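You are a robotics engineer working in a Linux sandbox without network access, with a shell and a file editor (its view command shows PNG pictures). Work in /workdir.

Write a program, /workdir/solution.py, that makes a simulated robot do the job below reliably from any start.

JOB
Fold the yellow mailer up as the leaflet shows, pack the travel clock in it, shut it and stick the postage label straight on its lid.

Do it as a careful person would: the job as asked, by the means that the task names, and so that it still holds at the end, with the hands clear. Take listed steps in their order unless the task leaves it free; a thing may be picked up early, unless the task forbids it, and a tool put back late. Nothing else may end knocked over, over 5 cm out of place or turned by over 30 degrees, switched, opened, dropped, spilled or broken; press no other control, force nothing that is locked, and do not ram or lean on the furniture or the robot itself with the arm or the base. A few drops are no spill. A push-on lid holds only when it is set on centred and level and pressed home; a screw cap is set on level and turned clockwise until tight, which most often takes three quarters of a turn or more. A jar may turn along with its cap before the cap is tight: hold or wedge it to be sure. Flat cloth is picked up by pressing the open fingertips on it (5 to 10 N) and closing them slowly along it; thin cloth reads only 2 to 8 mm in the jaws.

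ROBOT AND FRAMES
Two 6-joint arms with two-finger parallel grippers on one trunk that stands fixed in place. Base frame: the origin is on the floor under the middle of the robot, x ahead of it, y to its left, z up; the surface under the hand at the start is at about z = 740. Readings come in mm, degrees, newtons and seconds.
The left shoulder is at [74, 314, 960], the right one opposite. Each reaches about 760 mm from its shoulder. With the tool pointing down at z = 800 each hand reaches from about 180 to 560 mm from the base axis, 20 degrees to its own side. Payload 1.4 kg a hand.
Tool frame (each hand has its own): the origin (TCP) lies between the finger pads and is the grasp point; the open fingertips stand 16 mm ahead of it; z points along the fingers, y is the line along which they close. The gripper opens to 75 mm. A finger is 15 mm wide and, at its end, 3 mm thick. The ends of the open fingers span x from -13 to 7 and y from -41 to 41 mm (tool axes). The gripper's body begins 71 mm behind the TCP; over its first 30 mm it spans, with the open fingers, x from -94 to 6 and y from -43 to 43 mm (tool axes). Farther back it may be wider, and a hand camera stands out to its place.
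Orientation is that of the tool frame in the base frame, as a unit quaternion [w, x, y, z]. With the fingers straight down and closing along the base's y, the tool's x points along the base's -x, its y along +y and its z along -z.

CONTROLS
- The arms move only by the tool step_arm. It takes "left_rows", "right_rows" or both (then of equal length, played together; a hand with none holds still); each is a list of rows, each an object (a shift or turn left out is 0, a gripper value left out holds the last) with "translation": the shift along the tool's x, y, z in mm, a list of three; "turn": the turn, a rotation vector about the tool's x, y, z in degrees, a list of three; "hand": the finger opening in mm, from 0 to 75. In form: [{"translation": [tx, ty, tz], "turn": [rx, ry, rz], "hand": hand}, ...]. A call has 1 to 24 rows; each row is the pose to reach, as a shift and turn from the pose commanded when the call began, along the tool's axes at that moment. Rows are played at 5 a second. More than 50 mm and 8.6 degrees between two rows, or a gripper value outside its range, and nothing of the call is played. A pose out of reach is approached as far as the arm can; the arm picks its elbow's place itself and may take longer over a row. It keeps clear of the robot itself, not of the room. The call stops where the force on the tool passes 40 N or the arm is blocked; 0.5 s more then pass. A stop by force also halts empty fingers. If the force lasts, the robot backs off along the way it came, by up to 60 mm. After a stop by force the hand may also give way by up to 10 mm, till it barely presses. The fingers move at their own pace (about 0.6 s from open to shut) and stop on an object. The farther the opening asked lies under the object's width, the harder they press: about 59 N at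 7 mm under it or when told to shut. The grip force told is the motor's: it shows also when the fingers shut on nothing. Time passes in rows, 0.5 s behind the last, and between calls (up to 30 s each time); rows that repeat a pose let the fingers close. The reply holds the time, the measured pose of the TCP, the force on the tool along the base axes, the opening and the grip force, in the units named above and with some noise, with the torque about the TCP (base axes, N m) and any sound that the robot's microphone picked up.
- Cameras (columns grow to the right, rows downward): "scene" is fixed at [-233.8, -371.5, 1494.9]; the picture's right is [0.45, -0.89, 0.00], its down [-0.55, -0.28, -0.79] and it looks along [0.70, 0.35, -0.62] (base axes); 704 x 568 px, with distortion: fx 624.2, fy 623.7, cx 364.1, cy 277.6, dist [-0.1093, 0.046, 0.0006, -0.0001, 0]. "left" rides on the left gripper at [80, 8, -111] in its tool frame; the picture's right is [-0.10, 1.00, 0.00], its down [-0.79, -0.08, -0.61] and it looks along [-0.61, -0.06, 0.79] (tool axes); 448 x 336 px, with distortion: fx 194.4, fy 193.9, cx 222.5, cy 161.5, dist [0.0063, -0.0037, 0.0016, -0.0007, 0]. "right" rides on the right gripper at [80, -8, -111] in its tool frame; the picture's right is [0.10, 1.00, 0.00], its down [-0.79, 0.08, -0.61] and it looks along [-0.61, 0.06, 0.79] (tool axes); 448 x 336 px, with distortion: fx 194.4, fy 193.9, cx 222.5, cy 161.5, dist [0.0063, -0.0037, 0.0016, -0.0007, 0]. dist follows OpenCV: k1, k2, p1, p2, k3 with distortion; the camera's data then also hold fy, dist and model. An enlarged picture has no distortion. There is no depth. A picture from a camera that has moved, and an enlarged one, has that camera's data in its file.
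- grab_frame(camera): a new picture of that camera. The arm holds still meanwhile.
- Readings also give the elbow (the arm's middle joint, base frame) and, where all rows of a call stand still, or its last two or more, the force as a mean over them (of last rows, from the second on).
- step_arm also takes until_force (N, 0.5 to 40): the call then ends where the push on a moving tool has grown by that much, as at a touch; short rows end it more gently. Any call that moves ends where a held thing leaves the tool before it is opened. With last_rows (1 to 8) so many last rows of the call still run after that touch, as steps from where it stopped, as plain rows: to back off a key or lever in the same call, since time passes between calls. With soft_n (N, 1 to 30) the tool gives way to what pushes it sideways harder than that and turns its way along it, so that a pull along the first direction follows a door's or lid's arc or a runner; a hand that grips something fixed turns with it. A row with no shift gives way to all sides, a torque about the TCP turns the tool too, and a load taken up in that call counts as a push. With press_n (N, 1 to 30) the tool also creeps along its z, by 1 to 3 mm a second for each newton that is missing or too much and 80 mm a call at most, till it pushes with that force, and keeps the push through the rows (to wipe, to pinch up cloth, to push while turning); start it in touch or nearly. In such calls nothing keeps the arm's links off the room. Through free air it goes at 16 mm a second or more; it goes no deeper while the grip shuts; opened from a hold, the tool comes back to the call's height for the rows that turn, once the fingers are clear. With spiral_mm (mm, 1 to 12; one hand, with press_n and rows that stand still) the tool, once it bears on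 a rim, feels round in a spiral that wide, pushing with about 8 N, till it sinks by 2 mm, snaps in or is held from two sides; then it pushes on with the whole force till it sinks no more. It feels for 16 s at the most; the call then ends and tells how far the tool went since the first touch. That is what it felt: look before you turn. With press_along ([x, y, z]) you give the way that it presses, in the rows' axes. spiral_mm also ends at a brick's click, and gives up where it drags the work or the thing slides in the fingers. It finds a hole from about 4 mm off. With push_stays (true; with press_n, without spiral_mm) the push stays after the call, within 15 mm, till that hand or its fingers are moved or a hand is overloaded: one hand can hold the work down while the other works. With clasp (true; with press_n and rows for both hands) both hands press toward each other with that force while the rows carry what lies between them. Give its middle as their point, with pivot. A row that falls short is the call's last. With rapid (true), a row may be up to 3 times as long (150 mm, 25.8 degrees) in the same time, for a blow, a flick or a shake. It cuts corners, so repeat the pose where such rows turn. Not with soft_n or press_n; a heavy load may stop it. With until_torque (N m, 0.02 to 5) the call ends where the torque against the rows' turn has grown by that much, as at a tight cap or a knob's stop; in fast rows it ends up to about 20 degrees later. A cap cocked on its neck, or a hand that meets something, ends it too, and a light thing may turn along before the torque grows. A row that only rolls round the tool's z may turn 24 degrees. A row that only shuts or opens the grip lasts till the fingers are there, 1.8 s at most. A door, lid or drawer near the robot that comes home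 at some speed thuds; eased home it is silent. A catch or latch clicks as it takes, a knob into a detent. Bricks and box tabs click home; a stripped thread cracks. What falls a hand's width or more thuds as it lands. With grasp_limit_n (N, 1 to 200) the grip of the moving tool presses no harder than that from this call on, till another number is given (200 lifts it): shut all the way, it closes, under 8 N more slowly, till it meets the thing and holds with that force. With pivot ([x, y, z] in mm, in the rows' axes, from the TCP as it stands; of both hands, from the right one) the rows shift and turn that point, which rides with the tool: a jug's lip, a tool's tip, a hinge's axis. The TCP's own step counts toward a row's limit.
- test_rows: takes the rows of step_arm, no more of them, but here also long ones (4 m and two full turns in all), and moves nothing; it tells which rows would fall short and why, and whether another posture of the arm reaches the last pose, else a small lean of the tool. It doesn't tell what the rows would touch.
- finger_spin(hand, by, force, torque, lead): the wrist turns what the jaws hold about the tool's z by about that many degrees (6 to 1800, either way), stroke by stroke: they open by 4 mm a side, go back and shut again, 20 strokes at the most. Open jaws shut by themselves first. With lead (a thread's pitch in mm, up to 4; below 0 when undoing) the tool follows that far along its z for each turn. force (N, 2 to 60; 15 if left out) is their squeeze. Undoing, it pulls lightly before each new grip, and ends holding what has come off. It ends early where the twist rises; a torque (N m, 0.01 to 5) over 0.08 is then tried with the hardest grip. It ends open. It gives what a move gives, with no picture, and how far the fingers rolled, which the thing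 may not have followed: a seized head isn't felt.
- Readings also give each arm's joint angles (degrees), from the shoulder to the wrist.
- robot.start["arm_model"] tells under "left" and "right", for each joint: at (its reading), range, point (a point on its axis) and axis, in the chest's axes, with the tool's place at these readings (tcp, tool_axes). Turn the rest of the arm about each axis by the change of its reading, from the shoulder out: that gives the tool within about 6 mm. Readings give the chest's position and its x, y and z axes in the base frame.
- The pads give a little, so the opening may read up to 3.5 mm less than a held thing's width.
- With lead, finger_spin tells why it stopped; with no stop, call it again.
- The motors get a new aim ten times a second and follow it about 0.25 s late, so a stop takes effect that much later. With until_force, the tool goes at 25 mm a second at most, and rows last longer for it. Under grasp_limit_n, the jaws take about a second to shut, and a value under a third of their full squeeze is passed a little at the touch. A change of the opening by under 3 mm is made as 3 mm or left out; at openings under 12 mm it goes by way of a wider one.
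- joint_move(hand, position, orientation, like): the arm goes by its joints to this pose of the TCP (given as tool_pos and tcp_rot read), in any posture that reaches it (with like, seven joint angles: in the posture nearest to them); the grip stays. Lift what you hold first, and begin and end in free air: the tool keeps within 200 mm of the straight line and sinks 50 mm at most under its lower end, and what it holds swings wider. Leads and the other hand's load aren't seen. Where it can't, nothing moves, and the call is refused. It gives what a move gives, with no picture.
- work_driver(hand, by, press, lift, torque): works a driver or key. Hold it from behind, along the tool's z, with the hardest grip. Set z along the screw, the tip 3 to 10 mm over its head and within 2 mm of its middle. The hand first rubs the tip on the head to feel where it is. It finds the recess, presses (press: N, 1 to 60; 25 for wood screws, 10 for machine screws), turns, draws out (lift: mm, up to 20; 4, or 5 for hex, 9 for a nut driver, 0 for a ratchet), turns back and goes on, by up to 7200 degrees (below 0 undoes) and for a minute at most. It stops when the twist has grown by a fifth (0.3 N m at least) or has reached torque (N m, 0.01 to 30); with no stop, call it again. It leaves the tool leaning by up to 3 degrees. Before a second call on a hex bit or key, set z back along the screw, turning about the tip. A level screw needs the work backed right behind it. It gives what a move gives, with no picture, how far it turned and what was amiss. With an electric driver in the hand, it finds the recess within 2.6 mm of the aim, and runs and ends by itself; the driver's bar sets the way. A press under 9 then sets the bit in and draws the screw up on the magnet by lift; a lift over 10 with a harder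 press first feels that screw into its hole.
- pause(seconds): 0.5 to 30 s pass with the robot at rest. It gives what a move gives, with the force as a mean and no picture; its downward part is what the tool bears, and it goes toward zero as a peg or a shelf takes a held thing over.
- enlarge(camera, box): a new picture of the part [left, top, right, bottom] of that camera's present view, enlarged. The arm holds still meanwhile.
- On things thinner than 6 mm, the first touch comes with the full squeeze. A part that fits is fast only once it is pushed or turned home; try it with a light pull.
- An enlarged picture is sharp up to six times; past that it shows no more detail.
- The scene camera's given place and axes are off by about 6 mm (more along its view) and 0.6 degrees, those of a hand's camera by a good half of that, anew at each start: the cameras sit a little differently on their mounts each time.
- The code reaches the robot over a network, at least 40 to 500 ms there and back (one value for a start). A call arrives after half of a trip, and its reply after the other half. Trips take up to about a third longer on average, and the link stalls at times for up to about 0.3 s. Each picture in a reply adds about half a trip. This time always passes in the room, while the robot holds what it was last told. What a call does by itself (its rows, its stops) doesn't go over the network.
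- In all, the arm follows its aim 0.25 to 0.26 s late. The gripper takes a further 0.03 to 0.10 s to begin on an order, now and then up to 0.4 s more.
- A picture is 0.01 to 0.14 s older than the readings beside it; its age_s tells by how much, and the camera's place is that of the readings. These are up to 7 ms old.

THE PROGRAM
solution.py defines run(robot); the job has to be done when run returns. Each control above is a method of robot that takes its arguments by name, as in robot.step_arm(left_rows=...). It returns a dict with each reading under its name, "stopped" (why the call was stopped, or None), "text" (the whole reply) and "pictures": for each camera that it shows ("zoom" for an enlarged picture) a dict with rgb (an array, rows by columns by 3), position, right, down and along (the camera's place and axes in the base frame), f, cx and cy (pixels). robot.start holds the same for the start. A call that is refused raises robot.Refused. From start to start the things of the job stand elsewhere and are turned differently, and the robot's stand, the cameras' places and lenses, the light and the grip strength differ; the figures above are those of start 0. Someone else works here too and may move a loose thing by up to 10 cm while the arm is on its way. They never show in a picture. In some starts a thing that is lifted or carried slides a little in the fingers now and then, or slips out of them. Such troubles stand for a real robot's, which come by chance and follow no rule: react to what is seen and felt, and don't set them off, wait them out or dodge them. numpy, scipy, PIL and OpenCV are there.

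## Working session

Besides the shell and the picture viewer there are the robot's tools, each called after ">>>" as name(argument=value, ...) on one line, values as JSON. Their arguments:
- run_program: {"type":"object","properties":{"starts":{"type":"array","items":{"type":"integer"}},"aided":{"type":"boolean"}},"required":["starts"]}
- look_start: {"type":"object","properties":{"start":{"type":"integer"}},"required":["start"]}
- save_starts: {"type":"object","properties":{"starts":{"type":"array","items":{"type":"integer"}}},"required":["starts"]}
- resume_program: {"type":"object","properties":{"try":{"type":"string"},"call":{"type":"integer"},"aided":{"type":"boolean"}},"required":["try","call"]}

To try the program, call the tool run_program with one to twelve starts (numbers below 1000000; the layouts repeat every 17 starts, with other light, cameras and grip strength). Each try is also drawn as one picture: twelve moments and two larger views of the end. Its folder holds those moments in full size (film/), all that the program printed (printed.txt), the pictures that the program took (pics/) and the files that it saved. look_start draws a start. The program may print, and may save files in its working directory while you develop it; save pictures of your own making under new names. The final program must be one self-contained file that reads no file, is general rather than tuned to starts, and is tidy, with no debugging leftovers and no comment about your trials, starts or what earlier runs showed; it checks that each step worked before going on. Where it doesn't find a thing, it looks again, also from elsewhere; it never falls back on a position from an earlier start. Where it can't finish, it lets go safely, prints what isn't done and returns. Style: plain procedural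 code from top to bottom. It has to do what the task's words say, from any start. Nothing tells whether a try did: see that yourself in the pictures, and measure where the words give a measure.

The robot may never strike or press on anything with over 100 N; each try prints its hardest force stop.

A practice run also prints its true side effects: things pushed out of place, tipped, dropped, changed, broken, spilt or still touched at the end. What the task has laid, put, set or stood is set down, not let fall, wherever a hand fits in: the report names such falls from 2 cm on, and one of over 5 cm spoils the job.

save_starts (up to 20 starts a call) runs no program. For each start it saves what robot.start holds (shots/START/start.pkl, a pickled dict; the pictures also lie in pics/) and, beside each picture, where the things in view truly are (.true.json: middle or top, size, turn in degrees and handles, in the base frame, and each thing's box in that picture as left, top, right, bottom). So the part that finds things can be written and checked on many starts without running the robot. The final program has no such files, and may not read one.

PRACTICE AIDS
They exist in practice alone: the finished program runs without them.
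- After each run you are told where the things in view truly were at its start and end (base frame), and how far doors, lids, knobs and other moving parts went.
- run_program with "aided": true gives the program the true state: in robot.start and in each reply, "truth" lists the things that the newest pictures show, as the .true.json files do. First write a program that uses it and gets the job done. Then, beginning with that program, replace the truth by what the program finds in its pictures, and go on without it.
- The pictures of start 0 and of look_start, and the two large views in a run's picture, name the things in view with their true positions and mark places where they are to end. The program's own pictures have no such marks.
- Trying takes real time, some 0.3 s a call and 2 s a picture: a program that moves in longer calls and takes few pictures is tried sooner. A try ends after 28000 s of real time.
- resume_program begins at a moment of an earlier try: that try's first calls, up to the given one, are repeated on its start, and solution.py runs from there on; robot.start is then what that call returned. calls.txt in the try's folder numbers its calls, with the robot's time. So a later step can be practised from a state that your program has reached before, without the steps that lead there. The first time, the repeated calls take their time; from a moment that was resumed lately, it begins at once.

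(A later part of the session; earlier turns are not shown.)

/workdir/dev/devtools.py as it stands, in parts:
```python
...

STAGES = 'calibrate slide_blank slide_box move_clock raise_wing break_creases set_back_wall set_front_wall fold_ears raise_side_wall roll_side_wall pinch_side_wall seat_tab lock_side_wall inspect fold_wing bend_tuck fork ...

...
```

>>> run_program(starts=[0,1,7,9,10,12], aided=true)

```text
start 0: the program ran to its end; ended at 1177 s after 561 calls; force stops 0; side effects: none; picture: runs/079_start0/film.png
truly, at the start (base frame, mm): yellow mailer middle [297.0, 98.0, 741.0], turned -72.0 degrees; travel clock middle [406.0, 403.0, 752.0], turned -163.0 degrees; yellow mailer inside top [300.0, 99.0, 743.0], turned -72.0 degrees; postage label middle [423.0, -301.0, 815.0], turned -68.0 degrees; letter box door of flat 8 middle [242.0, -546.0, 1007.0], turned to 0.0 degrees (shut 0.0, open 88.0); letter flap of flat 8 middle [242.0, -546.0, 1040.0], turned to -0.0 degrees (shut 0.0, open 80.0); letter box door of flat 7 middle [512.0, -546.0, 1007.0], turned to 0.0 degrees (shut 0.0, open 88.0); letter flap of flat 7 middle [512.0, -546.0, 1040.0], turned to -0.0 degrees (shut 0.0, open 80.0); label feeder middle [461.0, -285.0, 777.0], turned -68.0 degrees; yellow mailer left inner wall middle [246.0, 256.0, 741.0], turned to 0.0 degrees (shut 90.0, open 0.0); yellow mailer left wall top middle [254.0, 231.0, 741.0], turned to -0.0 degrees (shut 90.0, open 0.0); yellow mailer left outer wall middle [262.0, 205.0, 741.0], turned to -0.0 degrees (shut 90.0, open 0.0); yellow mailer left back ear middle [335.0, 222.0, 741.0], turned to 0.0 degrees (shut 90.0, open 0.0); yellow mailer left front ear middle [193.0, 177.0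, 741.0], turned to -0.0 degrees (shut 90.0, open 0.0); yellow mailer left lid wing middle [412.0, 233.0, 741.0], turned to 0.0 degrees (shut 90.0, open 0.0); yellow mailer right inner wall middle [347.0, -61.0, 741.0], turned to 0.0 degrees (shut 90.0, open 0.0)
truly, at the end (base frame, mm): yellow mailer middle [610.0, 89.0, 741.0], turned -89.0 degrees; travel clock middle [590.0, 101.0, 755.0], turned 98.0 degrees; yellow mailer inside top [614.0, 89.0, 743.0], turned -89.0 degrees; postage label middle [423.0, -301.0, 815.0], turned -68.0 degrees; label feeder middle [461.0, -285.0, 777.0], turned -68.0 degrees; letter box door of flat 8 middle [242.0, -546.0, 1007.0], turned to 0.0 degrees (shut 0.0, open 88.0); yellow mailer tuck flap middle [582.0, 88.0, 862.0], turned to 72.3 degrees (shut 90.0, open 0.0); yellow mailer left front ear middle [580.0, 174.0, 764.0], turned to 89.4 degrees (shut 90.0, open 0.0); yellow mailer left lid wing middle [616.0, 168.0, 820.0], turned to 84.4 degrees (shut 90.0, open 0.0); letter box door of flat 7 middle [512.0, -546.0, 1007.0], turned to 0.0 degrees (shut 0.0, open 88.0); letter flap of flat 7 middle [512.0, -546.0, 1040.0], turned to -0.0 degrees (shut 0.0, open 80.0); yellow mailer left wall top middle [609.0, 174.0, 790.0], turned to 77.7 degrees (shut 90.0, open 0.0); yellow mailer left outer wall middle [609.0, 177.0, 766.0], turned to 89.5 degrees (shut 90.0, open 0.0); yellow mailer left inner wall middle [609.0, 170.0, 768.0], turned to 101.2 degrees (shut 90.0, open 0.0); yellow mailer front wall middle [558.0, 88.0, 765.0], turned to 89.5 degrees (shut 90.0, open 0.0); letter box door of flat 5 middle [512.0, -546.0, 1132.0], turned to 0.0 degrees (shut 0.0, open 88.0)
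truly, parts that move: letter box door of flat 8 turns from 0 (shut) to 88 (open) degrees: 0 at the start, 0 to 0 on the way, 0 at the end; letter flap of flat 8 turns from 0 (shut) to 80 (open) degrees: -0 at the start, -0 to -0 on the way, -0 at the end; letter box door of flat 7 turns from 0 (shut) to 88 (open) degrees: 0 at the start, 0 to 0 on the way, 0 at the end; letter flap of flat 7 turns from 0 (shut) to 80 (open) degrees: -0 at the start, -0 to -0 on the way, -0 at the end; yellow mailer left inner wall turns from 90 (shut) to 0 (open) degrees: 0 at the start, 0 to 120.6 on the way, 101.2 at the end; yellow mailer left wall top turns from 90 (shut) to 0 (open) degrees: -0 at the start, -0 to 81.9 on the way, 77.7 at the end; yellow mailer left outer wall turns from 90 (shut) to 0 (open) degrees: -0 at the start, -0.4 to 92.7 on the way, 89.5 at the end; yellow mailer left back ear turns from 90 (shut) to 0 (open) degrees: 0 at the start, -6.7 to 138.7 on the way, 89.4 at the end
Stopped: these parts would not stay folded: lid. Not done: shutting the lid, sticking on the label.

start 1: the program ran to its end; ended at 821 s after 391 calls; force stops 0; side effects: none; picture: runs/079_start1/film.png
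truly, at the start (base frame, mm): yellow mailer middle [463.0, -58.0, 741.0], turned -99.0 degrees; travel clock middle [441.0, 301.0, 752.0], turned 20.0 degrees; yellow mailer inside top [467.0, -59.0, 743.0], turned -99.0 degrees; postage label middle [548.0, -281.0, 815.0], turned -116.0 degrees; letter box door of flat 8 middle [342.0, -596.0, 1007.0], turned to 0.0 degrees (shut 0.0, open 88.0); letter flap of flat 8 middle [342.0, -596.0, 1040.0], turned to -0.0 degrees (shut 0.0, open 80.0); letter box door of flat 6 middle [342.0, -596.0, 1132.0], turned to 0.0 degrees (shut 0.0, open 88.0); letter flap of flat 6 middle [342.0, -596.0, 1165.0], turned to -0.0 degrees (shut 0.0, open 80.0); yellow mailer left front ear middle [407.0, 60.0, 741.0], turned to -0.0 degrees (shut 90.0, open 0.0); letter box lock of flat 7 middle [512.0, -610.0, 990.0], turned to 0.0 degrees (shut 0.0, open 90.0); yellow mailer front wall middle [388.0, -46.0, 741.0], turned to 0.0 degrees (shut 90.0, open 0.0); yellow mailer left outer wall middle [481.0, 53.0, 741.0], turned to -0.0 degrees (shut 90.0, open 0.0); yellow mailer left wall top middle [485.0, 80.0, 741.0], turned to -0.0 degrees (shut 90.0, open 0.0); letter box lock of flat 5 middle [512.0, -610.0, 1115.0], turned to 0.0 degrees (shut 0.0, open 90.0); yellow mailer left inner wall middle [490.0, 106.0, 741.0], turned to 0.0 degrees (shut 90.0, open 0.0); yellow mailer right front ear middle [372.0, -152.0, 741.0], turned to -0.0 degrees (shut 90.0, open 0.0)
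truly, at the end (base frame, mm): yellow mailer middle [393.0, 54.0, 741.0], turned -90.0 degrees; travel clock middle [441.0, 301.0, 752.0], turned 20.0 degrees; yellow mailer inside top [397.0, 54.0, 743.0], turned -90.0 degrees; postage label middle [548.0, -281.0, 815.0], turned -116.0 degrees; yellow mailer left lid wing middle [447.0, 148.0, 841.0], turned to -0.3 degrees (shut 90.0, open 0.0); yellow mailer right lid wing middle [448.0, -40.0, 841.0], turned to -1.4 degrees (shut 90.0, open 0.0); yellow mailer right inner wall middle [394.0, -112.0, 749.0], turned to -0.7 degrees (shut 90.0, open 0.0); yellow mailer left wall top middle [392.0, 139.0, 790.0], turned to 75.9 degrees (shut 90.0, open 0.0); yellow mailer right front ear middle [357.0, -48.0, 764.0], turned to 41.9 degrees (shut 90.0, open 0.0); yellow mailer right wall top middle [394.0, -86.0, 743.0], turned to 13.4 degrees (shut 90.0, open 0.0); yellow mailer left outer wall middle [392.0, 142.0, 766.0], turned to 89.6 degrees (shut 90.0, open 0.0); yellow mailer left inner wall middle [392.0, 135.0, 768.0], turned to 103.0 degrees (shut 90.0, open 0.0); yellow mailer right outer wall middle [393.0, -59.0, 742.0], turned to 0.4 degrees (shut 90.0, open 0.0); yellow mailer right back ear middle [423.0, -35.0, 765.0], turned to 80.3 degrees (shut 90.0, open 0.0); yellow mailer tuck flap middle [450.0, 54.0, 910.0], turned to 0.2 degrees (shut 90.0, open 0.0); yellow mailer lid middle [447.0, 54.0, 839.0], turned to -0.7 degrees (shut 90.0, open 0.0)
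truly, parts that move: letter box door of flat 8 turns from 0 (shut) to 88 (open) degrees: 0 at the start, 0 to 0 on the way, 0 at the end; letter flap of flat 8 turns from 0 (shut) to 80 (open) degrees: -0 at the start, -0 to -0 on the way, -0 at the end; letter box door of flat 6 turns from 0 (shut) to 88 (open) degrees: 0 at the start, 0 to 0 on the way, 0 at the end; letter flap of flat 6 turns from 0 (shut) to 80 (open) degrees: -0 at the start, -0 to -0 on the way, -0 at the end; yellow mailer left front ear turns from 90 (shut) to 0 (open) degrees: -0 at the start, -1.6 to 144.1 on the way, 89.5 at the end; letter box lock of flat 7 turns from 0 (shut) to 90 (open) degrees: 0 at the start, 0 to 0 on the way, 0 at the end; yellow mailer front wall turns from 90 (shut) to 0 (open) degrees: 0 at the start, 0 to 135.1 on the way, 90.9 at the end; yellow mailer left outer wall turns from 90 (shut) to 0 (open) degrees: -0 at the start, -0 to 98.6 on the way, 89.6 at the end
Stopped: these parts would not stay folded: right outer. Not done: closing the side walls, packing the clock, shutting the lid, sticking on the label.

start 7: the program ran to its end; ended at 1007 s after 460 calls; force stops 0; side effects: none; picture: runs/079_start7/film.png
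truly, at the start (base frame, mm): yellow mailer middle [334.0, 7.0, 741.0], turned 6.0 degrees; travel clock middle [397.0, 360.0, 752.0], turned 127.0 degrees; yellow mailer inside top [334.0, 11.0, 743.0], turned 6.0 degrees; postage label middle [414.0, -267.0, 815.0], turned -68.0 degrees; yellow mailer front wall middle [342.0, -68.0, 741.0], turned to 0.0 degrees (shut 90.0, open 0.0); yellow mailer left front ear middle [235.0, -78.0, 741.0], turned to -0.0 degrees (shut 90.0, open 0.0); yellow mailer left outer wall middle [222.0, -4.0, 741.0], turned to -0.0 degrees (shut 90.0, open 0.0); yellow mailer right front ear middle [448.0, -56.0, 741.0], turned to -0.0 degrees (shut 90.0, open 0.0); yellow mailer lid middle [319.0, 156.0, 741.0], turned to -0.0 degrees (shut 90.0, open 0.0); yellow mailer left wall top middle [195.0, -7.0, 741.0], turned to -0.0 degrees (shut 90.0, open 0.0); label feeder middle [452.0, -252.0, 777.0], turned -68.0 degrees; yellow mailer back wall middle [327.0, 82.0, 741.0], turned to -0.0 degrees (shut 90.0, open 0.0); yellow mailer left lid wing middle [225.0, 147.0, 741.0], turned to 0.0 degrees (shut 90.0, open 0.0); yellow mailer tuck flap middle [312.0, 226.0, 741.0], turned to 0.0 degrees (shut 90.0, open 0.0); yellow mailer left inner wall middle [169.0, -10.0, 741.0], turned to -0.0 degrees (shut 90.0, open 0.0); yellow mailer right outer wall middle [446.0, 18.0, 741.0], turned to -0.0 degrees (shut 90.0, open 0.0)
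truly, at the end (base frame, mm): yellow mailer middle [388.0, 57.0, 741.0], turned -91.0 degrees; yellow mailer inside top [392.0, 57.0, 743.0], turned -91.0 degrees; postage label middle [379.0, -267.0, 780.0], turned -67.0 degrees; label feeder middle [452.0, -252.0, 777.0], turned -68.0 degrees; yellow mailer left wall top middle [389.0, 142.0, 790.0], turned to 78.5 degrees (shut 90.0, open 0.0); yellow mailer right wall top middle [386.0, -28.0, 789.0], turned to 92.4 degrees (shut 90.0, open 0.0); yellow mailer left outer wall middle [390.0, 145.0, 766.0], turned to 89.5 degrees (shut 90.0, open 0.0); yellow mailer left inner wall middle [389.0, 138.0, 768.0], turned to 100.5 degrees (shut 90.0, open 0.0); yellow mailer left lid wing middle [389.0, 134.0, 770.0], turned to 88.7 degrees (shut 90.0, open 0.0); yellow mailer right outer wall middle [386.0, -32.0, 766.0], turned to 89.4 degrees (shut 90.0, open 0.0); yellow mailer right lid wing middle [386.0, -20.0, 770.0], turned to 88.6 degrees (shut 90.0, open 0.0); yellow mailer right inner wall middle [386.0, -24.0, 766.0], turned to 86.7 degrees (shut 90.0, open 0.0); yellow mailer right back ear middle [415.0, -29.0, 764.0], turned to 89.4 degrees (shut 90.0, open 0.0); letter box door of flat 8 middle [242.0, -546.0, 1007.0], turned to 0.0 degrees (shut 0.0, open 88.0); letter flap of flat 8 middle [242.0, -546.0, 1040.0], turned to -0.0 degrees (shut 0.0, open 80.0); yellow mailer lid middle [388.0, 57.0, 787.0], turned to 91.4 degrees (shut 90.0, open 0.0)
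truly, parts that move: yellow mailer front wall turns from 90 (shut) to 0 (open) degrees: 0 at the start, 0 to 135.7 on the way, 89.2 at the end; yellow mailer left front ear turns from 90 (shut) to 0 (open) degrees: -0 at the start, -2.5 to 144.1 on the way, 89.4 at the end; yellow mailer left outer wall turns from 90 (shut) to 0 (open) degrees: -0 at the start, -0 to 92.1 on the way, 89.5 at the end; yellow mailer right front ear turns from 90 (shut) to 0 (open) degrees: -0 at the start, -2.5 to 140.6 on the way, 89.4 at the end; yellow mailer lid turns from 90 (shut) to 0 (open) degrees: -0 at the start, -3.3 to 91.4 on the way, 91.4 at the end; yellow mailer left wall top turns from 90 (shut) to 0 (open) degrees: -0 at the start, -0.1 to 81.3 on the way, 78.5 at the end; yellow mailer back wall turns from 90 (shut) to 0 (open) degrees: -0 at the start, -0 to 91.6 on the way, 91.3 at the end; yellow mailer left lid wing turns from 90 (shut) to 0 (open) degrees: 0 at the start, -21.4 to 144.3 on the way, 88.7 at the end
Stopped: the label was not found. Not done: sticking on the label.

start 9: the program ran to its end; ended at 1086 s after 487 calls; force stops 0; side effects: none; picture: runs/079_start9/film.png
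truly, at the start (base frame, mm): yellow mailer middle [428.0, -49.0, 741.0], turned -89.0 degrees; travel clock middle [496.0, 345.0, 752.0], turned 95.0 degrees; yellow mailer inside top [432.0, -49.0, 743.0], turned -89.0 degrees; postage label middle [583.0, -326.0, 815.0], turned -109.0 degrees; letter box lock of flat 8 middle [292.0, -610.0, 990.0], turned to 0.0 degrees (shut 0.0, open 90.0); letter box door of flat 8 middle [392.0, -596.0, 1007.0], turned to 0.0 degrees (shut 0.0, open 88.0); letter flap of flat 8 middle [392.0, -596.0, 1040.0], turned to -0.0 degrees (shut 0.0, open 80.0); yellow mailer left front ear middle [351.0, 56.0, 741.0], turned to -0.0 degrees (shut 90.0, open 0.0); yellow mailer left inner wall middle [424.0, 117.0, 741.0], turned to 0.0 degrees (shut 90.0, open 0.0); yellow mailer left wall top middle [425.0, 91.0, 741.0], turned to -0.0 degrees (shut 90.0, open 0.0); yellow mailer left outer wall middle [425.0, 64.0, 741.0], turned to -0.0 degrees (shut 90.0, open 0.0); yellow mailer front wall middle [353.0, -51.0, 741.0], turned to 0.0 degrees (shut 90.0, open 0.0); yellow mailer left back ear middle [499.0, 60.0, 741.0], turned to 0.0 degrees (shut 90.0, open 0.0); yellow mailer back wall middle [503.0, -47.0, 741.0], turned to -0.0 degrees (shut 90.0, open 0.0); yellow mailer left lid wing middle [576.0, 49.0, 741.0], turned to 0.0 degrees (shut 90.0, open 0.0); yellow mailer right front ear middle [356.0, -158.0, 741.0], turned to -0.0 degrees (shut 90.0, open 0.0)
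truly, at the end (base frame, mm): yellow mailer middle [396.0, 51.0, 741.0], turned -90.0 degrees; yellow mailer inside top [400.0, 51.0, 743.0], turned -90.0 degrees; postage label middle [290.0, -187.0, 941.0], turned -162.0 degrees; yellow mailer left wall top middle [395.0, 136.0, 790.0], turned to 78.0 degrees (shut 90.0, open 0.0); yellow mailer right wall top middle [396.0, -34.0, 789.0], turned to 92.0 degrees (shut 90.0, open 0.0); yellow mailer left outer wall middle [395.0, 140.0, 766.0], turned to 89.5 degrees (shut 90.0, open 0.0); yellow mailer left inner wall middle [395.0, 132.0, 768.0], turned to 101.0 degrees (shut 90.0, open 0.0); yellow mailer left lid wing middle [395.0, 128.0, 770.0], turned to 88.7 degrees (shut 90.0, open 0.0); yellow mailer right outer wall middle [396.0, -38.0, 766.0], turned to 89.4 degrees (shut 90.0, open 0.0); yellow mailer right lid wing middle [396.0, -26.0, 770.0], turned to 88.6 degrees (shut 90.0, open 0.0); yellow mailer right inner wall middle [396.0, -30.0, 766.0], turned to 87.1 degrees (shut 90.0, open 0.0); yellow mailer right back ear middle [425.0, -34.0, 764.0], turned to 89.4 degrees (shut 90.0, open 0.0); yellow mailer lid middle [396.0, 51.0, 787.0], turned to 91.3 degrees (shut 90.0, open 0.0); yellow mailer front wall middle [344.0, 51.0, 765.0], turned to 89.3 degrees (shut 90.0, open 0.0); yellow mailer tuck flap middle [347.0, 51.0, 765.0], turned to 88.2 degrees (shut 90.0, open 0.0); yellow mailer back wall middle [446.0, 51.0, 766.0], turned to 91.2 degrees (shut 90.0, open 0.0)
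truly, parts that move: letter box lock of flat 8 turns from 0 (shut) to 90 (open) degrees: 0 at the start, 0 to 0 on the way, 0 at the end; letter box door of flat 8 turns from 0 (shut) to 88 (open) degrees: 0 at the start, 0 to 0 on the way, 0 at the end; letter flap of flat 8 turns from 0 (shut) to 80 (open) degrees: -0 at the start, -0 to -0 on the way, -0 at the end; yellow mailer left front ear turns from 90 (shut) to 0 (open) degrees: -0 at the start, -1.6 to 135.4 on the way, 89.4 at the end; yellow mailer left inner wall turns from 90 (shut) to 0 (open) degrees: 0 at the start, 0 to 123 on the way, 101 at the end; yellow mailer left wall top turns from 90 (shut) to 0 (open) degrees: -0 at the start, -0.1 to 81.1 on the way, 78 at the end; yellow mailer left outer wall turns from 90 (shut) to 0 (open) degrees: -0 at the start, -0 to 96.1 on the way, 89.5 at the end; yellow mailer front wall turns from 90 (shut) to 0 (open) degrees: 0 at the start, 0 to 135.1 on the way, 89.3 at the end
Stopped: the label was not found. Not done: sticking on the label.

start 10: the program ran to its end; ended at 1348 s after 541 calls; force stops 1, the hardest at 40 N; side effects: none; picture: runs/079_start10/film.png
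truly, at the start (base frame, mm): yellow mailer middle [270.0, 215.0, 741.0], turned -96.0 degrees; travel clock middle [319.0, 456.0, 752.0], turned 26.0 degrees; yellow mailer inside top [274.0, 215.0, 743.0], turned -96.0 degrees; postage label middle [411.0, -120.0, 815.0], turned -87.0 degrees; yellow mailer right inner wall middle [252.0, 50.0, 741.0], turned to 0.0 degrees (shut 90.0, open 0.0); yellow mailer left wall top middle [285.0, 354.0, 741.0], turned to -0.0 degrees (shut 90.0, open 0.0); yellow mailer left outer wall middle [282.0, 327.0, 741.0], turned to -0.0 degrees (shut 90.0, open 0.0); yellow mailer left front ear middle [208.0, 329.0, 741.0], turned to -0.0 degrees (shut 90.0, open 0.0); yellow mailer left inner wall middle [288.0, 381.0, 741.0], turned to 0.0 degrees (shut 90.0, open 0.0); yellow mailer right wall top middle [255.0, 76.0, 741.0], turned to 0.0 degrees (shut 90.0, open 0.0); yellow mailer right outer wall middle [258.0, 103.0, 741.0], turned to -0.0 degrees (shut 90.0, open 0.0); yellow mailer right back ear middle [332.0, 101.0, 741.0], turned to 0.0 degrees (shut 90.0, open 0.0); yellow mailer left back ear middle [355.0, 314.0, 741.0], turned to 0.0 degrees (shut 90.0, open 0.0); yellow mailer front wall middle [195.0, 223.0, 741.0], turned to 0.0 degrees (shut 90.0, open 0.0); yellow mailer right front ear middle [185.0, 117.0, 741.0], turned to -0.0 degrees (shut 90.0, open 0.0); yellow mailer right lid wing middle [410.0, 106.0, 741.0], turned to 0.0 degrees (shut 90.0, open 0.0)
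truly, at the end (base frame, mm): yellow mailer middle [398.0, 82.0, 741.0], turned -91.0 degrees; yellow mailer inside top [402.0, 81.0, 743.0], turned -91.0 degrees; postage label middle [304.0, -180.0, 948.0], turned -159.0 degrees; letter box lock of flat 7 middle [362.0, -460.0, 990.0], turned to 0.0 degrees (shut 0.0, open 90.0); letter box door of flat 8 middle [192.0, -446.0, 1007.0], turned to 0.0 degrees (shut 0.0, open 88.0); letter flap of flat 8 middle [192.0, -446.0, 1040.0], turned to -0.0 degrees (shut 0.0, open 80.0); yellow mailer left wall top middle [400.0, 167.0, 790.0], turned to 78.5 degrees (shut 90.0, open 0.0); letter box door of flat 7 middle [462.0, -446.0, 1007.0], turned to 0.0 degrees (shut 0.0, open 88.0); letter box lock of flat 5 middle [362.0, -460.0, 1115.0], turned to 0.0 degrees (shut 0.0, open 90.0); label feeder middle [451.0, -118.0, 777.0], turned -88.0 degrees; yellow mailer left outer wall middle [400.0, 170.0, 766.0], turned to 89.5 degrees (shut 90.0, open 0.0); yellow mailer left inner wall middle [400.0, 163.0, 768.0], turned to 100.5 degrees (shut 90.0, open 0.0); yellow mailer left lid wing middle [400.0, 159.0, 770.0], turned to 88.7 degrees (shut 90.0, open 0.0); letter box door of flat 6 middle [192.0, -446.0, 1132.0], turned to 0.0 degrees (shut 0.0, open 88.0); letter flap of flat 6 middle [192.0, -446.0, 1165.0], turned to -0.0 degrees (shut 0.0, open 80.0); yellow mailer right wall top middle [396.0, -4.0, 789.0], turned to 91.2 degrees (shut 90.0, open 0.0)
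truly, parts that move: yellow mailer right inner wall turns from 90 (shut) to 0 (open) degrees: 0 at the start, -0.1 to 109.1 on the way, 87.9 at the end; yellow mailer left wall top turns from 90 (shut) to 0 (open) degrees: -0 at the start, -0.1 to 81.3 on the way, 78.5 at the end; yellow mailer left outer wall turns from 90 (shut) to 0 (open) degrees: -0 at the start, -0 to 93.6 on the way, 89.5 at the end; yellow mailer left front ear turns from 90 (shut) to 0 (open) degrees: -0 at the start, -0.8 to 142.3 on the way, 89.4 at the end; yellow mailer left inner wall turns from 90 (shut) to 0 (open) degrees: 0 at the start, 0 to 122.5 on the way, 100.5 at the end; yellow mailer right wall top turns from 90 (shut) to 0 (open) degrees: 0 at the start, -0.2 to 94.2 on the way, 91.2 at the end; yellow mailer right outer wall turns from 90 (shut) to 0 (open) degrees: -0 at the start, -0 to 90.6 on the way, 89.4 at the end; yellow mailer right back ear turns from 90 (shut) to 0 (open) degrees: 0 at the start, -6 to 136.8 on the way, 89.4 at the end
Stopped: the label was not found. Not done: sticking on the label.

start 12: the program ran to its end; ended at 951 s after 464 calls; force stops 0; side effects: none; picture: runs/079_start12/film.png
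truly, at the start (base frame, mm): yellow mailer middle [368.0, -20.0, 741.0], turned -113.0 degrees; travel clock middle [423.0, 353.0, 752.0], turned 50.0 degrees; yellow mailer inside top [371.0, -22.0, 743.0], turned -113.0 degrees; postage label middle [492.0, -296.0, 815.0], turned -70.0 degrees; yellow mailer right outer wall middle [324.0, -124.0, 741.0], turned to -0.0 degrees (shut 90.0, open 0.0); yellow mailer right wall top middle [313.0, -149.0, 741.0], turned to 0.0 degrees (shut 90.0, open 0.0); yellow mailer right front ear middle [258.0, -90.0, 741.0], turned to -0.0 degrees (shut 90.0, open 0.0); yellow mailer right inner wall middle [303.0, -173.0, 741.0], turned to 0.0 degrees (shut 90.0, open 0.0); yellow mailer right back ear middle [394.0, -148.0, 741.0], turned to 0.0 degrees (shut 90.0, open 0.0); yellow mailer left front ear middle [341.0, 107.0, 741.0], turned to -0.0 degrees (shut 90.0, open 0.0); yellow mailer front wall middle [299.0, 9.0, 741.0], turned to 0.0 degrees (shut 90.0, open 0.0); yellow mailer back wall middle [438.0, -50.0, 741.0], turned to -0.0 degrees (shut 90.0, open 0.0); yellow mailer right lid wing middle [470.0, -165.0, 741.0], turned to 0.0 degrees (shut 90.0, open 0.0); yellow mailer left outer wall middle [412.0, 84.0, 741.0], turned to -0.0 degrees (shut 90.0, open 0.0); yellow mailer left wall top middle [422.0, 109.0, 741.0], turned to -0.0 degrees (shut 90.0, open 0.0); yellow mailer left inner wall middle [433.0, 133.0, 741.0], turned to 0.0 degrees (shut 90.0, open 0.0)
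truly, at the end (base frame, mm): 
truly, parts that move: yellow mailer right outer wall turns from 90 (shut) to 0 (open) degrees: -0 at the start, -0 to 90.5 on the way, 89.4 at the end; yellow mailer right wall top turns from 90 (shut) to 0 (open) degrees: 0 at the start, 0 to 98.9 on the way, 92 at the end; yellow mailer right front ear turns from 90 (shut) to 0 (open) degrees: -0 at the start, -2.2 to 139.6 on the way, 89.4 at the end; yellow mailer right inner wall turns from 90 (shut) to 0 (open) degrees: 0 at the start, 0 to 109 on the way, 87.1 at the end; yellow mailer right back ear turns from 90 (shut) to 0 (open) degrees: 0 at the start, -7.2 to 134.3 on the way, 89.4 at the end; yellow mailer left front ear turns from 90 (shut) to 0 (open) degrees: -0 at the start, -2.2 to 139.8 on the way, 89.5 at the end; yellow mailer front wall turns from 90 (shut) to 0 (open) degrees: 0 at the start, 0 to 135.4 on the way, 89.2 at the end; yellow mailer back wall turns from 90 (shut) to 0 (open) degrees: -0 at the start, -0 to 91.6 on the way, 91.3 at the end
Stopped: the label was not found. Not done: sticking on the label.
```

```bash
cd /workdir; cat > seg <<'E'
#!/bin/bash
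# ./seg run start from to : log lines between call numbers
awk -v a=$3 -v b=$4 '/^#/{n=substr($1,2)+0} n>=a&&n<=b' /workdir/runs/$(printf %03d $1)_start$2*/notes.txt | sed 's/ t[0-9]* / /; s/  */ /g; s/stops so far.*stopped in/STOP/; s/ stops so far.*//' | cut -c1-${5:-170}
E
chmod +x seg; for s in 0 1 7 9 10 12; do echo $s: $(grep '^==' runs/079_start$s/notes.txt | grep -v 'inspect\|calib' | sed 's/== //; s/_side_wall//; s/ \(l\|r\)\(eft\|ight\)/-\1/' | awk '{printf "%s:%s ",$1,$2}'); done; sed -n '/== press_lid/,$p' runs/079_start7/notes.txt | cut -c1-150 | head -16
```

```text
0: slide_blank:47 raise_wing:114 break_creases:136 set_back_wall:148 set_front_wall:162 slide_box:170 fold_ears-l:194 fold_ears-r:212 raise-l:226 roll-l:236 pinch-l:250 seat_tab-l:265 lock-l:269 raise-r:284 roll-r:295 pinch-r:299 seat_tab-r:304 lock-r:308 slide_box:315 take_clock:328 pack_clock:336 slide_box:343 fold_wing-l:357 slide_box:364 fold_wing-r:378 bend_tuck:393 bend_tuck:408 bend_tuck:423 bend_tuck:438 slide_box:445 fork_tuck:454 lower_lid:468 slide_box:475 press_lid:489 slide_box:496 press_lid:504 slide_box:511 press_lid:519 slide_box:526 press_lid:534 slide_box:542 press_lid:550
1: slide_blank:59 raise_wing:126 break_creases:148 set_back_wall:160 set_front_wall:174 slide_box:182 fold_ears-l:206 fold_ears-r:224 raise-l:238 roll-l:248 pinch-l:262 seat_tab-l:277 seat_tab-l:293 lock-l:297 slide_box:305 raise-r:320 raise-r:335 raise-r:350 raise-r:365 raise-r:380
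7: slide_blank:51 raise_wing:119 break_creases:141 set_back_wall:153 set_front_wall:167 slide_box:175 fold_ears-l:199 fold_ears-r:217 raise-l:231 roll-l:241 pinch-l:255 seat_tab-l:270 lock-l:274 raise-r:289 roll-r:300 pinch-r:304 seat_tab-r:309 lock-r:313 take_clock:326 pack_clock:334 fold_wing-l:348 fold_wing-r:362 bend_tuck:377 bend_tuck:392 slide_box:399 fork_tuck:408 lower_lid:422 press_lid:430 take_label:442
9: slide_blank:50 raise_wing:117 break_creases:139 set_back_wall:151 set_front_wall:165 slide_box:173 fold_ears-l:200 fold_ears-r:218 slide_box:226 fold_ears-r:244 raise-l:258 roll-l:268 pinch-l:282 seat_tab-l:297 lock-l:301 slide_box:309 raise-r:324 roll-r:335 pinch-r:339 seat_tab-r:344 lock-r:348 take_clock:361 pack_clock:369 fold_wing-l:383 fold_wing-r:397 bend_tuck:412 fork_tuck:421 lower_lid:435 press_lid:443 take_label:459
10: take_clock:53 move_clock:59 slide_blank:67 raise_wing:134 break_creases:156 set_back_wall:168 set_front_wall:182 slide_box:190 fold_ears-l:214 slide_box:222 fold_ears-l:240 fold_ears-r:258 raise-l:272 roll-l:282 pinch-l:296 seat_tab-l:311 lock-l:315 raise-r:330 roll-r:341 pinch-r:345 seat_tab-r:350 lock-r:354 slide_box:361 take_clock:374 pack_clock:382 slide_box:389 fold_wing-l:403 slide_box:410 fold_wing-r:424 bend_tuck:451 slide_box:458 bend_tuck:473 slide_box:480 fork_tuck:489 lower_lid:503 press_lid:511 take_label:523
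12: slide_blank:50 raise_wing:117 break_creases:139 set_back_wall:151 set_front_wall:165 slide_box:173 fold_ears-l:197 fold_ears-l:210 fold_ears-r:228 raise-l:242 roll-l:252 pinch-l:266 seat_tab-l:281 slide_box:300 raise-r:315 roll-r:326 pinch-r:330 seat_tab-r:335 lock-r:339 take_clock:352 pack_clock:360 fold_wing-l:374 fold_wing-r:388 bend_tuck:403 fork_tuck:412 lower_lid:426 press_lid:434 take_label:446
== press_lid 430 
#431 t951 L(-113 -43 128) e(0 0 1) f(0 0 -1) o74.8 R(113 -43 128) e(-1 0 1) f(0 0 0) o74.8  |  
  fit 0.98 s0.000 d(2 0 0.3) L=93/91 T=90/88
== inspect 433 
#434 t955 L(-115 -43 128) e(0 0 1) f(0 0 -1) o74.8 R(307 -72 173) e(-1 -1 2) f(0 1 -2) o74.8  |  
#436 t958 R(342 -11 175) e(-1 -1 1) f(0 0 -1) o74.8  |  
#438 t965 R(338 16 73) e(2 2 3) f(0 1 -1) o34.4  |  !rlabel=9 !rfeeder=10
#439 t968 R(339 5 72) e(0 -2 0) f(0 2 -2) o0.0  |  !rlabel=0 !rfeeder=8
#440 t972 R(336 23 157) e(1 1 4) f(-2 5 -4) o0.0  |  
#441 t976 L(-55 24 164) e(-1 -1 0) f(0 0 0) o74.8 R(29 -9 103) e(2 -1 -2) f(0 0 0) o0.0  |  
== take_label 442 
#443 t980 R(307 -71 174) e(0 0 3) f(0 1 -2) o74.8  |  
#445 t982 R(258 12 172) e(2 0 1) f(0 0 -1) o74.8  |  
#447 t986 R(379 -127 174) e(0 -2 1) f(0 0 -1) o74.8  |  
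#449 t989 R(365 -5 170) e(0 0 0) f(0 0 0) o74.8  |  
#451 t992 R(180 -60 172) e(0 0 0) f(0 0 0) o74.8  |  
```

```bash
cd /workdir && wc -l src/*.py && cat src/i_things.py
```

```text
  109 src/a_geom.py
  277 src/b_arm.py
   63 src/c_vis.py
  134 src/d_blank.py
  123 src/e_cal.py
  206 src/f_fit.py
  381 src/g_fold.py
  128 src/h_shut.py
  222 src/i_things.py
  156 src/j_main.py
 1799 total


# ---------------------------------------------------------------- the clock and the label

CLOCK = np.array([72., 50., 24.])
LABEL = np.array([60., 84.])
FEEDER_TOP = TABLE + 75


def rectangle(size):
    return np.array([(-1, -1), (1, -1), (1, 1), (-1, 1)]) * np.asarray(size)[:2] / 2


def blue_mask(view):
    rgb = cv2.GaussianBlur(view['rgb'].astype(np.float32), (0, 0), .7) + 8
    rgb /= np.median(rgb[rgb.min(2) >= np.percentile(rgb.min(2), 80)], axis=0)
    return (rgb[..., 2] > 1.3 * rgb[..., 0]) & (rgb[..., 2] > 1.08 * rgb[..., 1]) & (rgb[..., 0] < .6) & (hand_mask(view) == 0)


def spot_clock(view):
    """The clock's pose in a picture, from the outline of its blue case; None if it is not in full view."""
    turns = np.arange(0, 360, 10)
    ways = np.c_[cosd(turns), sind(turns)]
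    case = np.array([(*(c + r * w), z) for c in rectangle(CLOCK - 10) for w in ways[::3] for r, z in ((3, 0), (5, 4), (5, 20), (3, 24))])
    best = (1.2, None)
    for contour in sorted(cv2.findContours(np.uint8(blue_mask(view)), cv2.RETR_EXTERNAL, cv2.CHAIN_APPROX_NONE)[0], key=len)[-3:]:
        if len(contour) < 40:
            continue
        extent = (contour[:, 0] @ ways.T).max(0) + .3
        centre = on_level(view, contour[:, 0], TABLE + CLOCK[2] / 2).mean(0)
        mm = np.linalg.norm(centre - view['pose'][:3, 3]) / view['f']

        def misses(x):
            return np.r_[((project(view, apply(flat(*x), case)) @ ways.T).max(0) - extent) * mm, (x[3] - TABLE) / 2]
        for yaw in (0, 45, 90, 135):
            fit = least_squares(misses, [*centre[:2], yaw, TABLE], max_nfev=20)
            best = min(best, (np.sqrt(np.mean(fit.fun ** 2)) / max(1, mm), flat(*fit.x[:3])), key=lambda b: b[0])
    return best[1]


def fit_label(view, L, reaches=(10, 6, 3, 2)):
    """Fit the edges of the flat label, which is bright in blue against the feeder and the mailer alike."""
    edges = np.array(edge_points(rectangle(LABEL), 3))
    points, out = (np.c_[part, np.zeros(len(edges))] for part in (edges[:, :2], edges[:, 2:]))
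    blue, hands = cv2.GaussianBlur(view['rgb'][..., 2].astype(np.float32), (0, 0), .7), hand_mask(view)
    mm = np.linalg.norm(L[:3, 3] - view['pose'][:3, 3]) / view['f']
    for reach in reaches:
        steps = np.arange(-4 * reach - 8, 4 * reach + 9) * max(mm, .5) / 2
        line = project(view, apply(L, points[:, None] + steps[:, None] * out[:, None]))
        b = sample(blue, line)
        shift, height = strongest(b[:, 6:-10] - np.maximum(b[:, 10:-6], np.maximum(b[:, 13:-3], b[:, 16:])), steps[8:-8])
        ok = (height > .2 * np.percentile(b, 85)) & (sample(hands, line).max(1) == 0)
        if ok.sum() < 40:
            return None

        def misses(d):
            return np.r_[(((apply(flat(*d[:3], 0), points) - points) * out).sum(1) + d[3] - shift)[ok], d[3]]
        fit = least_squares(misses, np.zeros(4), loss='cauchy', f_scale=reach / 5, bounds=([-30, -30, -30, -1.5], [30, 30, 30, 1.5]))
        L = L @ flat(*fit.x[:3], 0)
    return L if (np.abs(fit.fun[:-1]) < max(.8, .6 * mm)).sum() > .5 * len(edges) else None


def spot_label(view):
    """The pose of the label on its dark feeder in a picture, its y axis pointing away from its free end; or None."""
    cell = 3
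    x, y = np.meshgrid(np.arange(150, 800, cell), np.arange(-600, 600, cell))
    q = project(view, np.dstack([x, y, np.full(x.shape, FEEDER_TOP)])).astype(np.float32)
    light = cv2.dilate(view['rgb'].max(2), np.ones((2, 2)))
    vote = np.clip(6 * (light / np.percentile(light, 90) - .55), -1, 1) * (hand_mask(view) == 0) * ~yellow_mask(view)
    votes = cv2.remap(np.float32(vote), q[..., 0], q[..., 1], cv2.INTER_LINEAR)
    best = (.45, None)
    for yaw in range(0, 360, 6):
        scores = []
        for size, centre, sign in ((LABEL, (0, 0), 1), ((24, 70), (-45, 25), -1), ((24, 70), (45, 25), -1), ((100, 30), (0, 61), -1)):
            shape = np.zeros((71, 71), np.float32)
            cv2.fillPoly(shape, [np.int32((rectangle(size) + centre) @ rot(Z, yaw)[:2, :2].T / cell + 35.5)], 1)
            scores.append(cv2.filter2D(votes, -1, sign * shape / shape.sum(), borderType=cv2.BORDER_CONSTANT))
        _, score, _, (col, row) = cv2.minMaxLoc((np.min(scores, 0) + np.mean(scores, 0)) / 2)
        if score > best[0]:
            best = (score, flat(x[row, col], y[row, col], yaw, FEEDER_TOP))
    return None if best[1] is None else fit_label(view, best[1])


def seek(side, spot, name):
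    """Look for a thing on a hand's own side of the table, from one place after another."""
    for x, y, heading, lean in ((315, 300, 0, 24), (400, 250, 0, 24), (260, 370, 0, 5), (380, 360, -15, 30), (330, 170, 25, 15)):
        go(side, tip_at([x, 50 - SIGN[side] * y, 915], hand_axes(side, heading, lean)), 75)
        T = spot(look(side))
        if T is not None:
            return T
    raise Failed('the %s was not found' % name)


def clock_grip(C):
    """A tool pose that takes the clock across its width, and how much it leans along its length."""
    first = wrap(-yaw_of(C) - 20, 180) + 20
    for lean, tilt in ((12, 0), (24, 0), (12, -15), (12, 15), (24, -25), (24, 25)):
        for heading in (first, wrap(first + 180)):
            T = tip_at(apply(C, [0, 0, 6]), hand_axes('left', heading, lean, tilt))
            if all(wrist_points('left', raised(T, z), 75) is not None for z in (0, 50)):
                return T, lean
    raise Failed('the clock is out of reach')


def holds_clock():
    return 43 < opening('left') < 56


def take_clock():
    C = seek('left', spot_clock, 'clock')
    for height in (90, 48, 48, 48):
        go('left', raised(clock_grip(C)[0], height), 75, hold=2)
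        before, C = C, spot_clock(look('left'))
        if C is None:
            return None
        if height < 50 and np.linalg.norm(C[:3, 3] - before[:3, 3]) < 6:
            break
    T, lean = clock_grip(C)
    go('left', [raised(T, 26), T], mm=10)
    grip('left', 38, 7, grasp_limit_n=45)
    go('left', raised(T, 12), mm=5)
    if holds_clock():
        return lean
    go('left', T, 75, rows=3, grasp_limit_n=200)
    return None


def set_clock_down(ways):
    """Carry the clock along these ways, as long as it stays in the fingers, and let it go at the end of the last."""
    for way in ways + [(ways[-1], -2 * Z)]:
        if holds_clock():
            go('left', way, mm=15, rows=3)
    go('left', S['aim']['left'], 58, rows=4, grasp_limit_n=200)
    go('left', S['aim']['left'] @ pose(-62 * Z))


def move_clock(place):
    if take_clock() is not None:
        T = tip_at([*place, TABLE + 6], S['aim']['left'][:3, :3])
        set_clock_down([raised(T, 12), T])
    rise('left', 50, 75)


def pack_clock():
    """Carry the clock low over the table, then lower it into the mailer along the open lid."""
    move(parked('left'), parked('right'))
    lean = take_clock()
    if lean is None:
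        rise('left', 100, 75)
        return
    T = at('left', (0, -4, CARD + 9), 90, lean, np.clip(83 - S['angles']['back'] - S['angles']['lid'], -14, -8), TIP)
    over = T @ pose(-60 * np.array([sind(lean), 0, cosd(lean)]))
    set_clock_down([[shifted(over, -190, -20, -48), shifted(over, -150, -15, -48)], shifted(over, -140, -15), [shifted(over, 0, -15), over], T])
    go('left', [shifted(S['aim']['left'], 0, -25, 10), shifted(S['aim']['left'], -90, -25, 30), parked('left')])


def clock_packed(views):
    for view in views:
        floor = np.zeros(view['yellow'].shape, np.uint8)
        fill_convex(floor, view, apply(S['M'], np.c_[rectangle([160, 100]), np.full(4, CARD + CLOCK[2])]))
        if blue_mask(view)[floor > 0].sum() > .015 * floor.sum():
            return True
    return False


def label_grip(L, skew, pitch, y=-24, z=0, point=TIP):
    """Tool pose with the fingers over and under the label's near end."""
    return L @ tip_at([0, y, z], rot(X, -pitch) @ axes([-sind(skew), cosd(skew), 0], y=-Z), point)


def label_goal(slope=0):
    """The label's place on the lid, its near end raised by an angle."""
    return S['M'] @ pose([21, 1.5, 50]) @ about([0, LABEL[1] / 2, 0], X, -slope)


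def label_posture(L):
    """How the fingers may stand to the label so that they reach both the feeder and the lid."""
    for pitch in (30, 36, 42):
        for skew in (-10, 0, -18, 10, -26, 20):
            if all(wrist_points('right', label_grip(P, skew, pitch + 2, y, z), 20) is not None
                   for P in (L, label_goal()) for y, z in ((-20, 0), (-50, 8), (-15, 70))):
                return skew, pitch
    raise Failed('the label is out of reach')


def take_label():
    """Peel the label off the feeder and hold it over the lid. Gives its pose there, or None if it is not in the fingers."""
    def lower_pad(y, z, gap):
        return label_grip(L, skew, pitch, y, z, [0, gap / 2, 2]), None, gap
    L = seek('right', spot_label, 'label')
    for lean in (20, 32):
        go('right', tip_at(L[:3, 3], hand_axes('right', np.clip(yaw_of(L) + 90, -25, 25), lean), [0, 0, 125]), hold=1)
        near = spot_label(look('right'))
        if near is not None:
            L = near
            break
    skew, pitch = label_posture(L)
    T = lower_pad(-42, -9, 34)[0]
    go('right', [raised(T @ pose(-20 * Z), 70), raised(T @ pose(-32 * Z), 25), T @ pose(-30 * Z), T], 34, rows=3)
    go('right', [lower_pad(-42, 2, 24), lower_pad(-41, 5, 12), lower_pad(-40, 7, 0), lower_pad(-40, 7, 0)], rows=3)
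    go('right', [label_grip(L, skew, pitch + 3, -13, z) for z in (53, 80)], mm=6)
    hover = label_grip(label_goal(), skew, pitch + 2, -11, 56)
    move(watch('left', (-30, 14, 55), 97, 35, 140), [shifted(hover, 110, 0, 45), raised(hover, 15), hover], hands=(75, None), hold=2)
    return fit_label(look('left'), tool('right') @ inv(label_grip(np.eye(4), skew, -6)), (16, 10, 6, 3, 2))


def lay_label(L):
    """Set the label's far edge on the lid, roll it down, and press it on all over."""
    T = label_goal(np.degrees(np.arccos(L[2, 2]))) @ inv(L) @ S['aim']['right']
    held = apply(inv(L) @ S['aim']['right'], TIP)
    way = [tip_at(apply(label_goal(a), held), T[:3, :3]) for a in (38, 28, 16, 6)]
    go('right', [raised(way[0], 10)] + way, mm=4)
    hold_down('left', -19, 16, 28, 42, 6, 98, z=50)
    go('right', way[-1] @ pose(-5 * Y), 14, rows=3)
    go('right', [shifted(S['aim']['right'], x, y) for x, y in ((3, -22), (50, -24))], mm=4)
    go('right', shifted(S['aim']['right'], 90, 30, 60))
    go('right', parked('right'))
    for x, y in ((0, -13), (-18, -18), (18, -18), (18, 21), (-18, 21)):
        T = at('left', (x - 21, y, 50), 90, 30)
        go('left', [S['aim']['left'], raised(S['aim']['left'], 20), raised(T, 20), raised(T, 3), (T, -8 * Z)], rows=2, hold=2)
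    let_up('left', 40)
    go('left', parked('left'))
```

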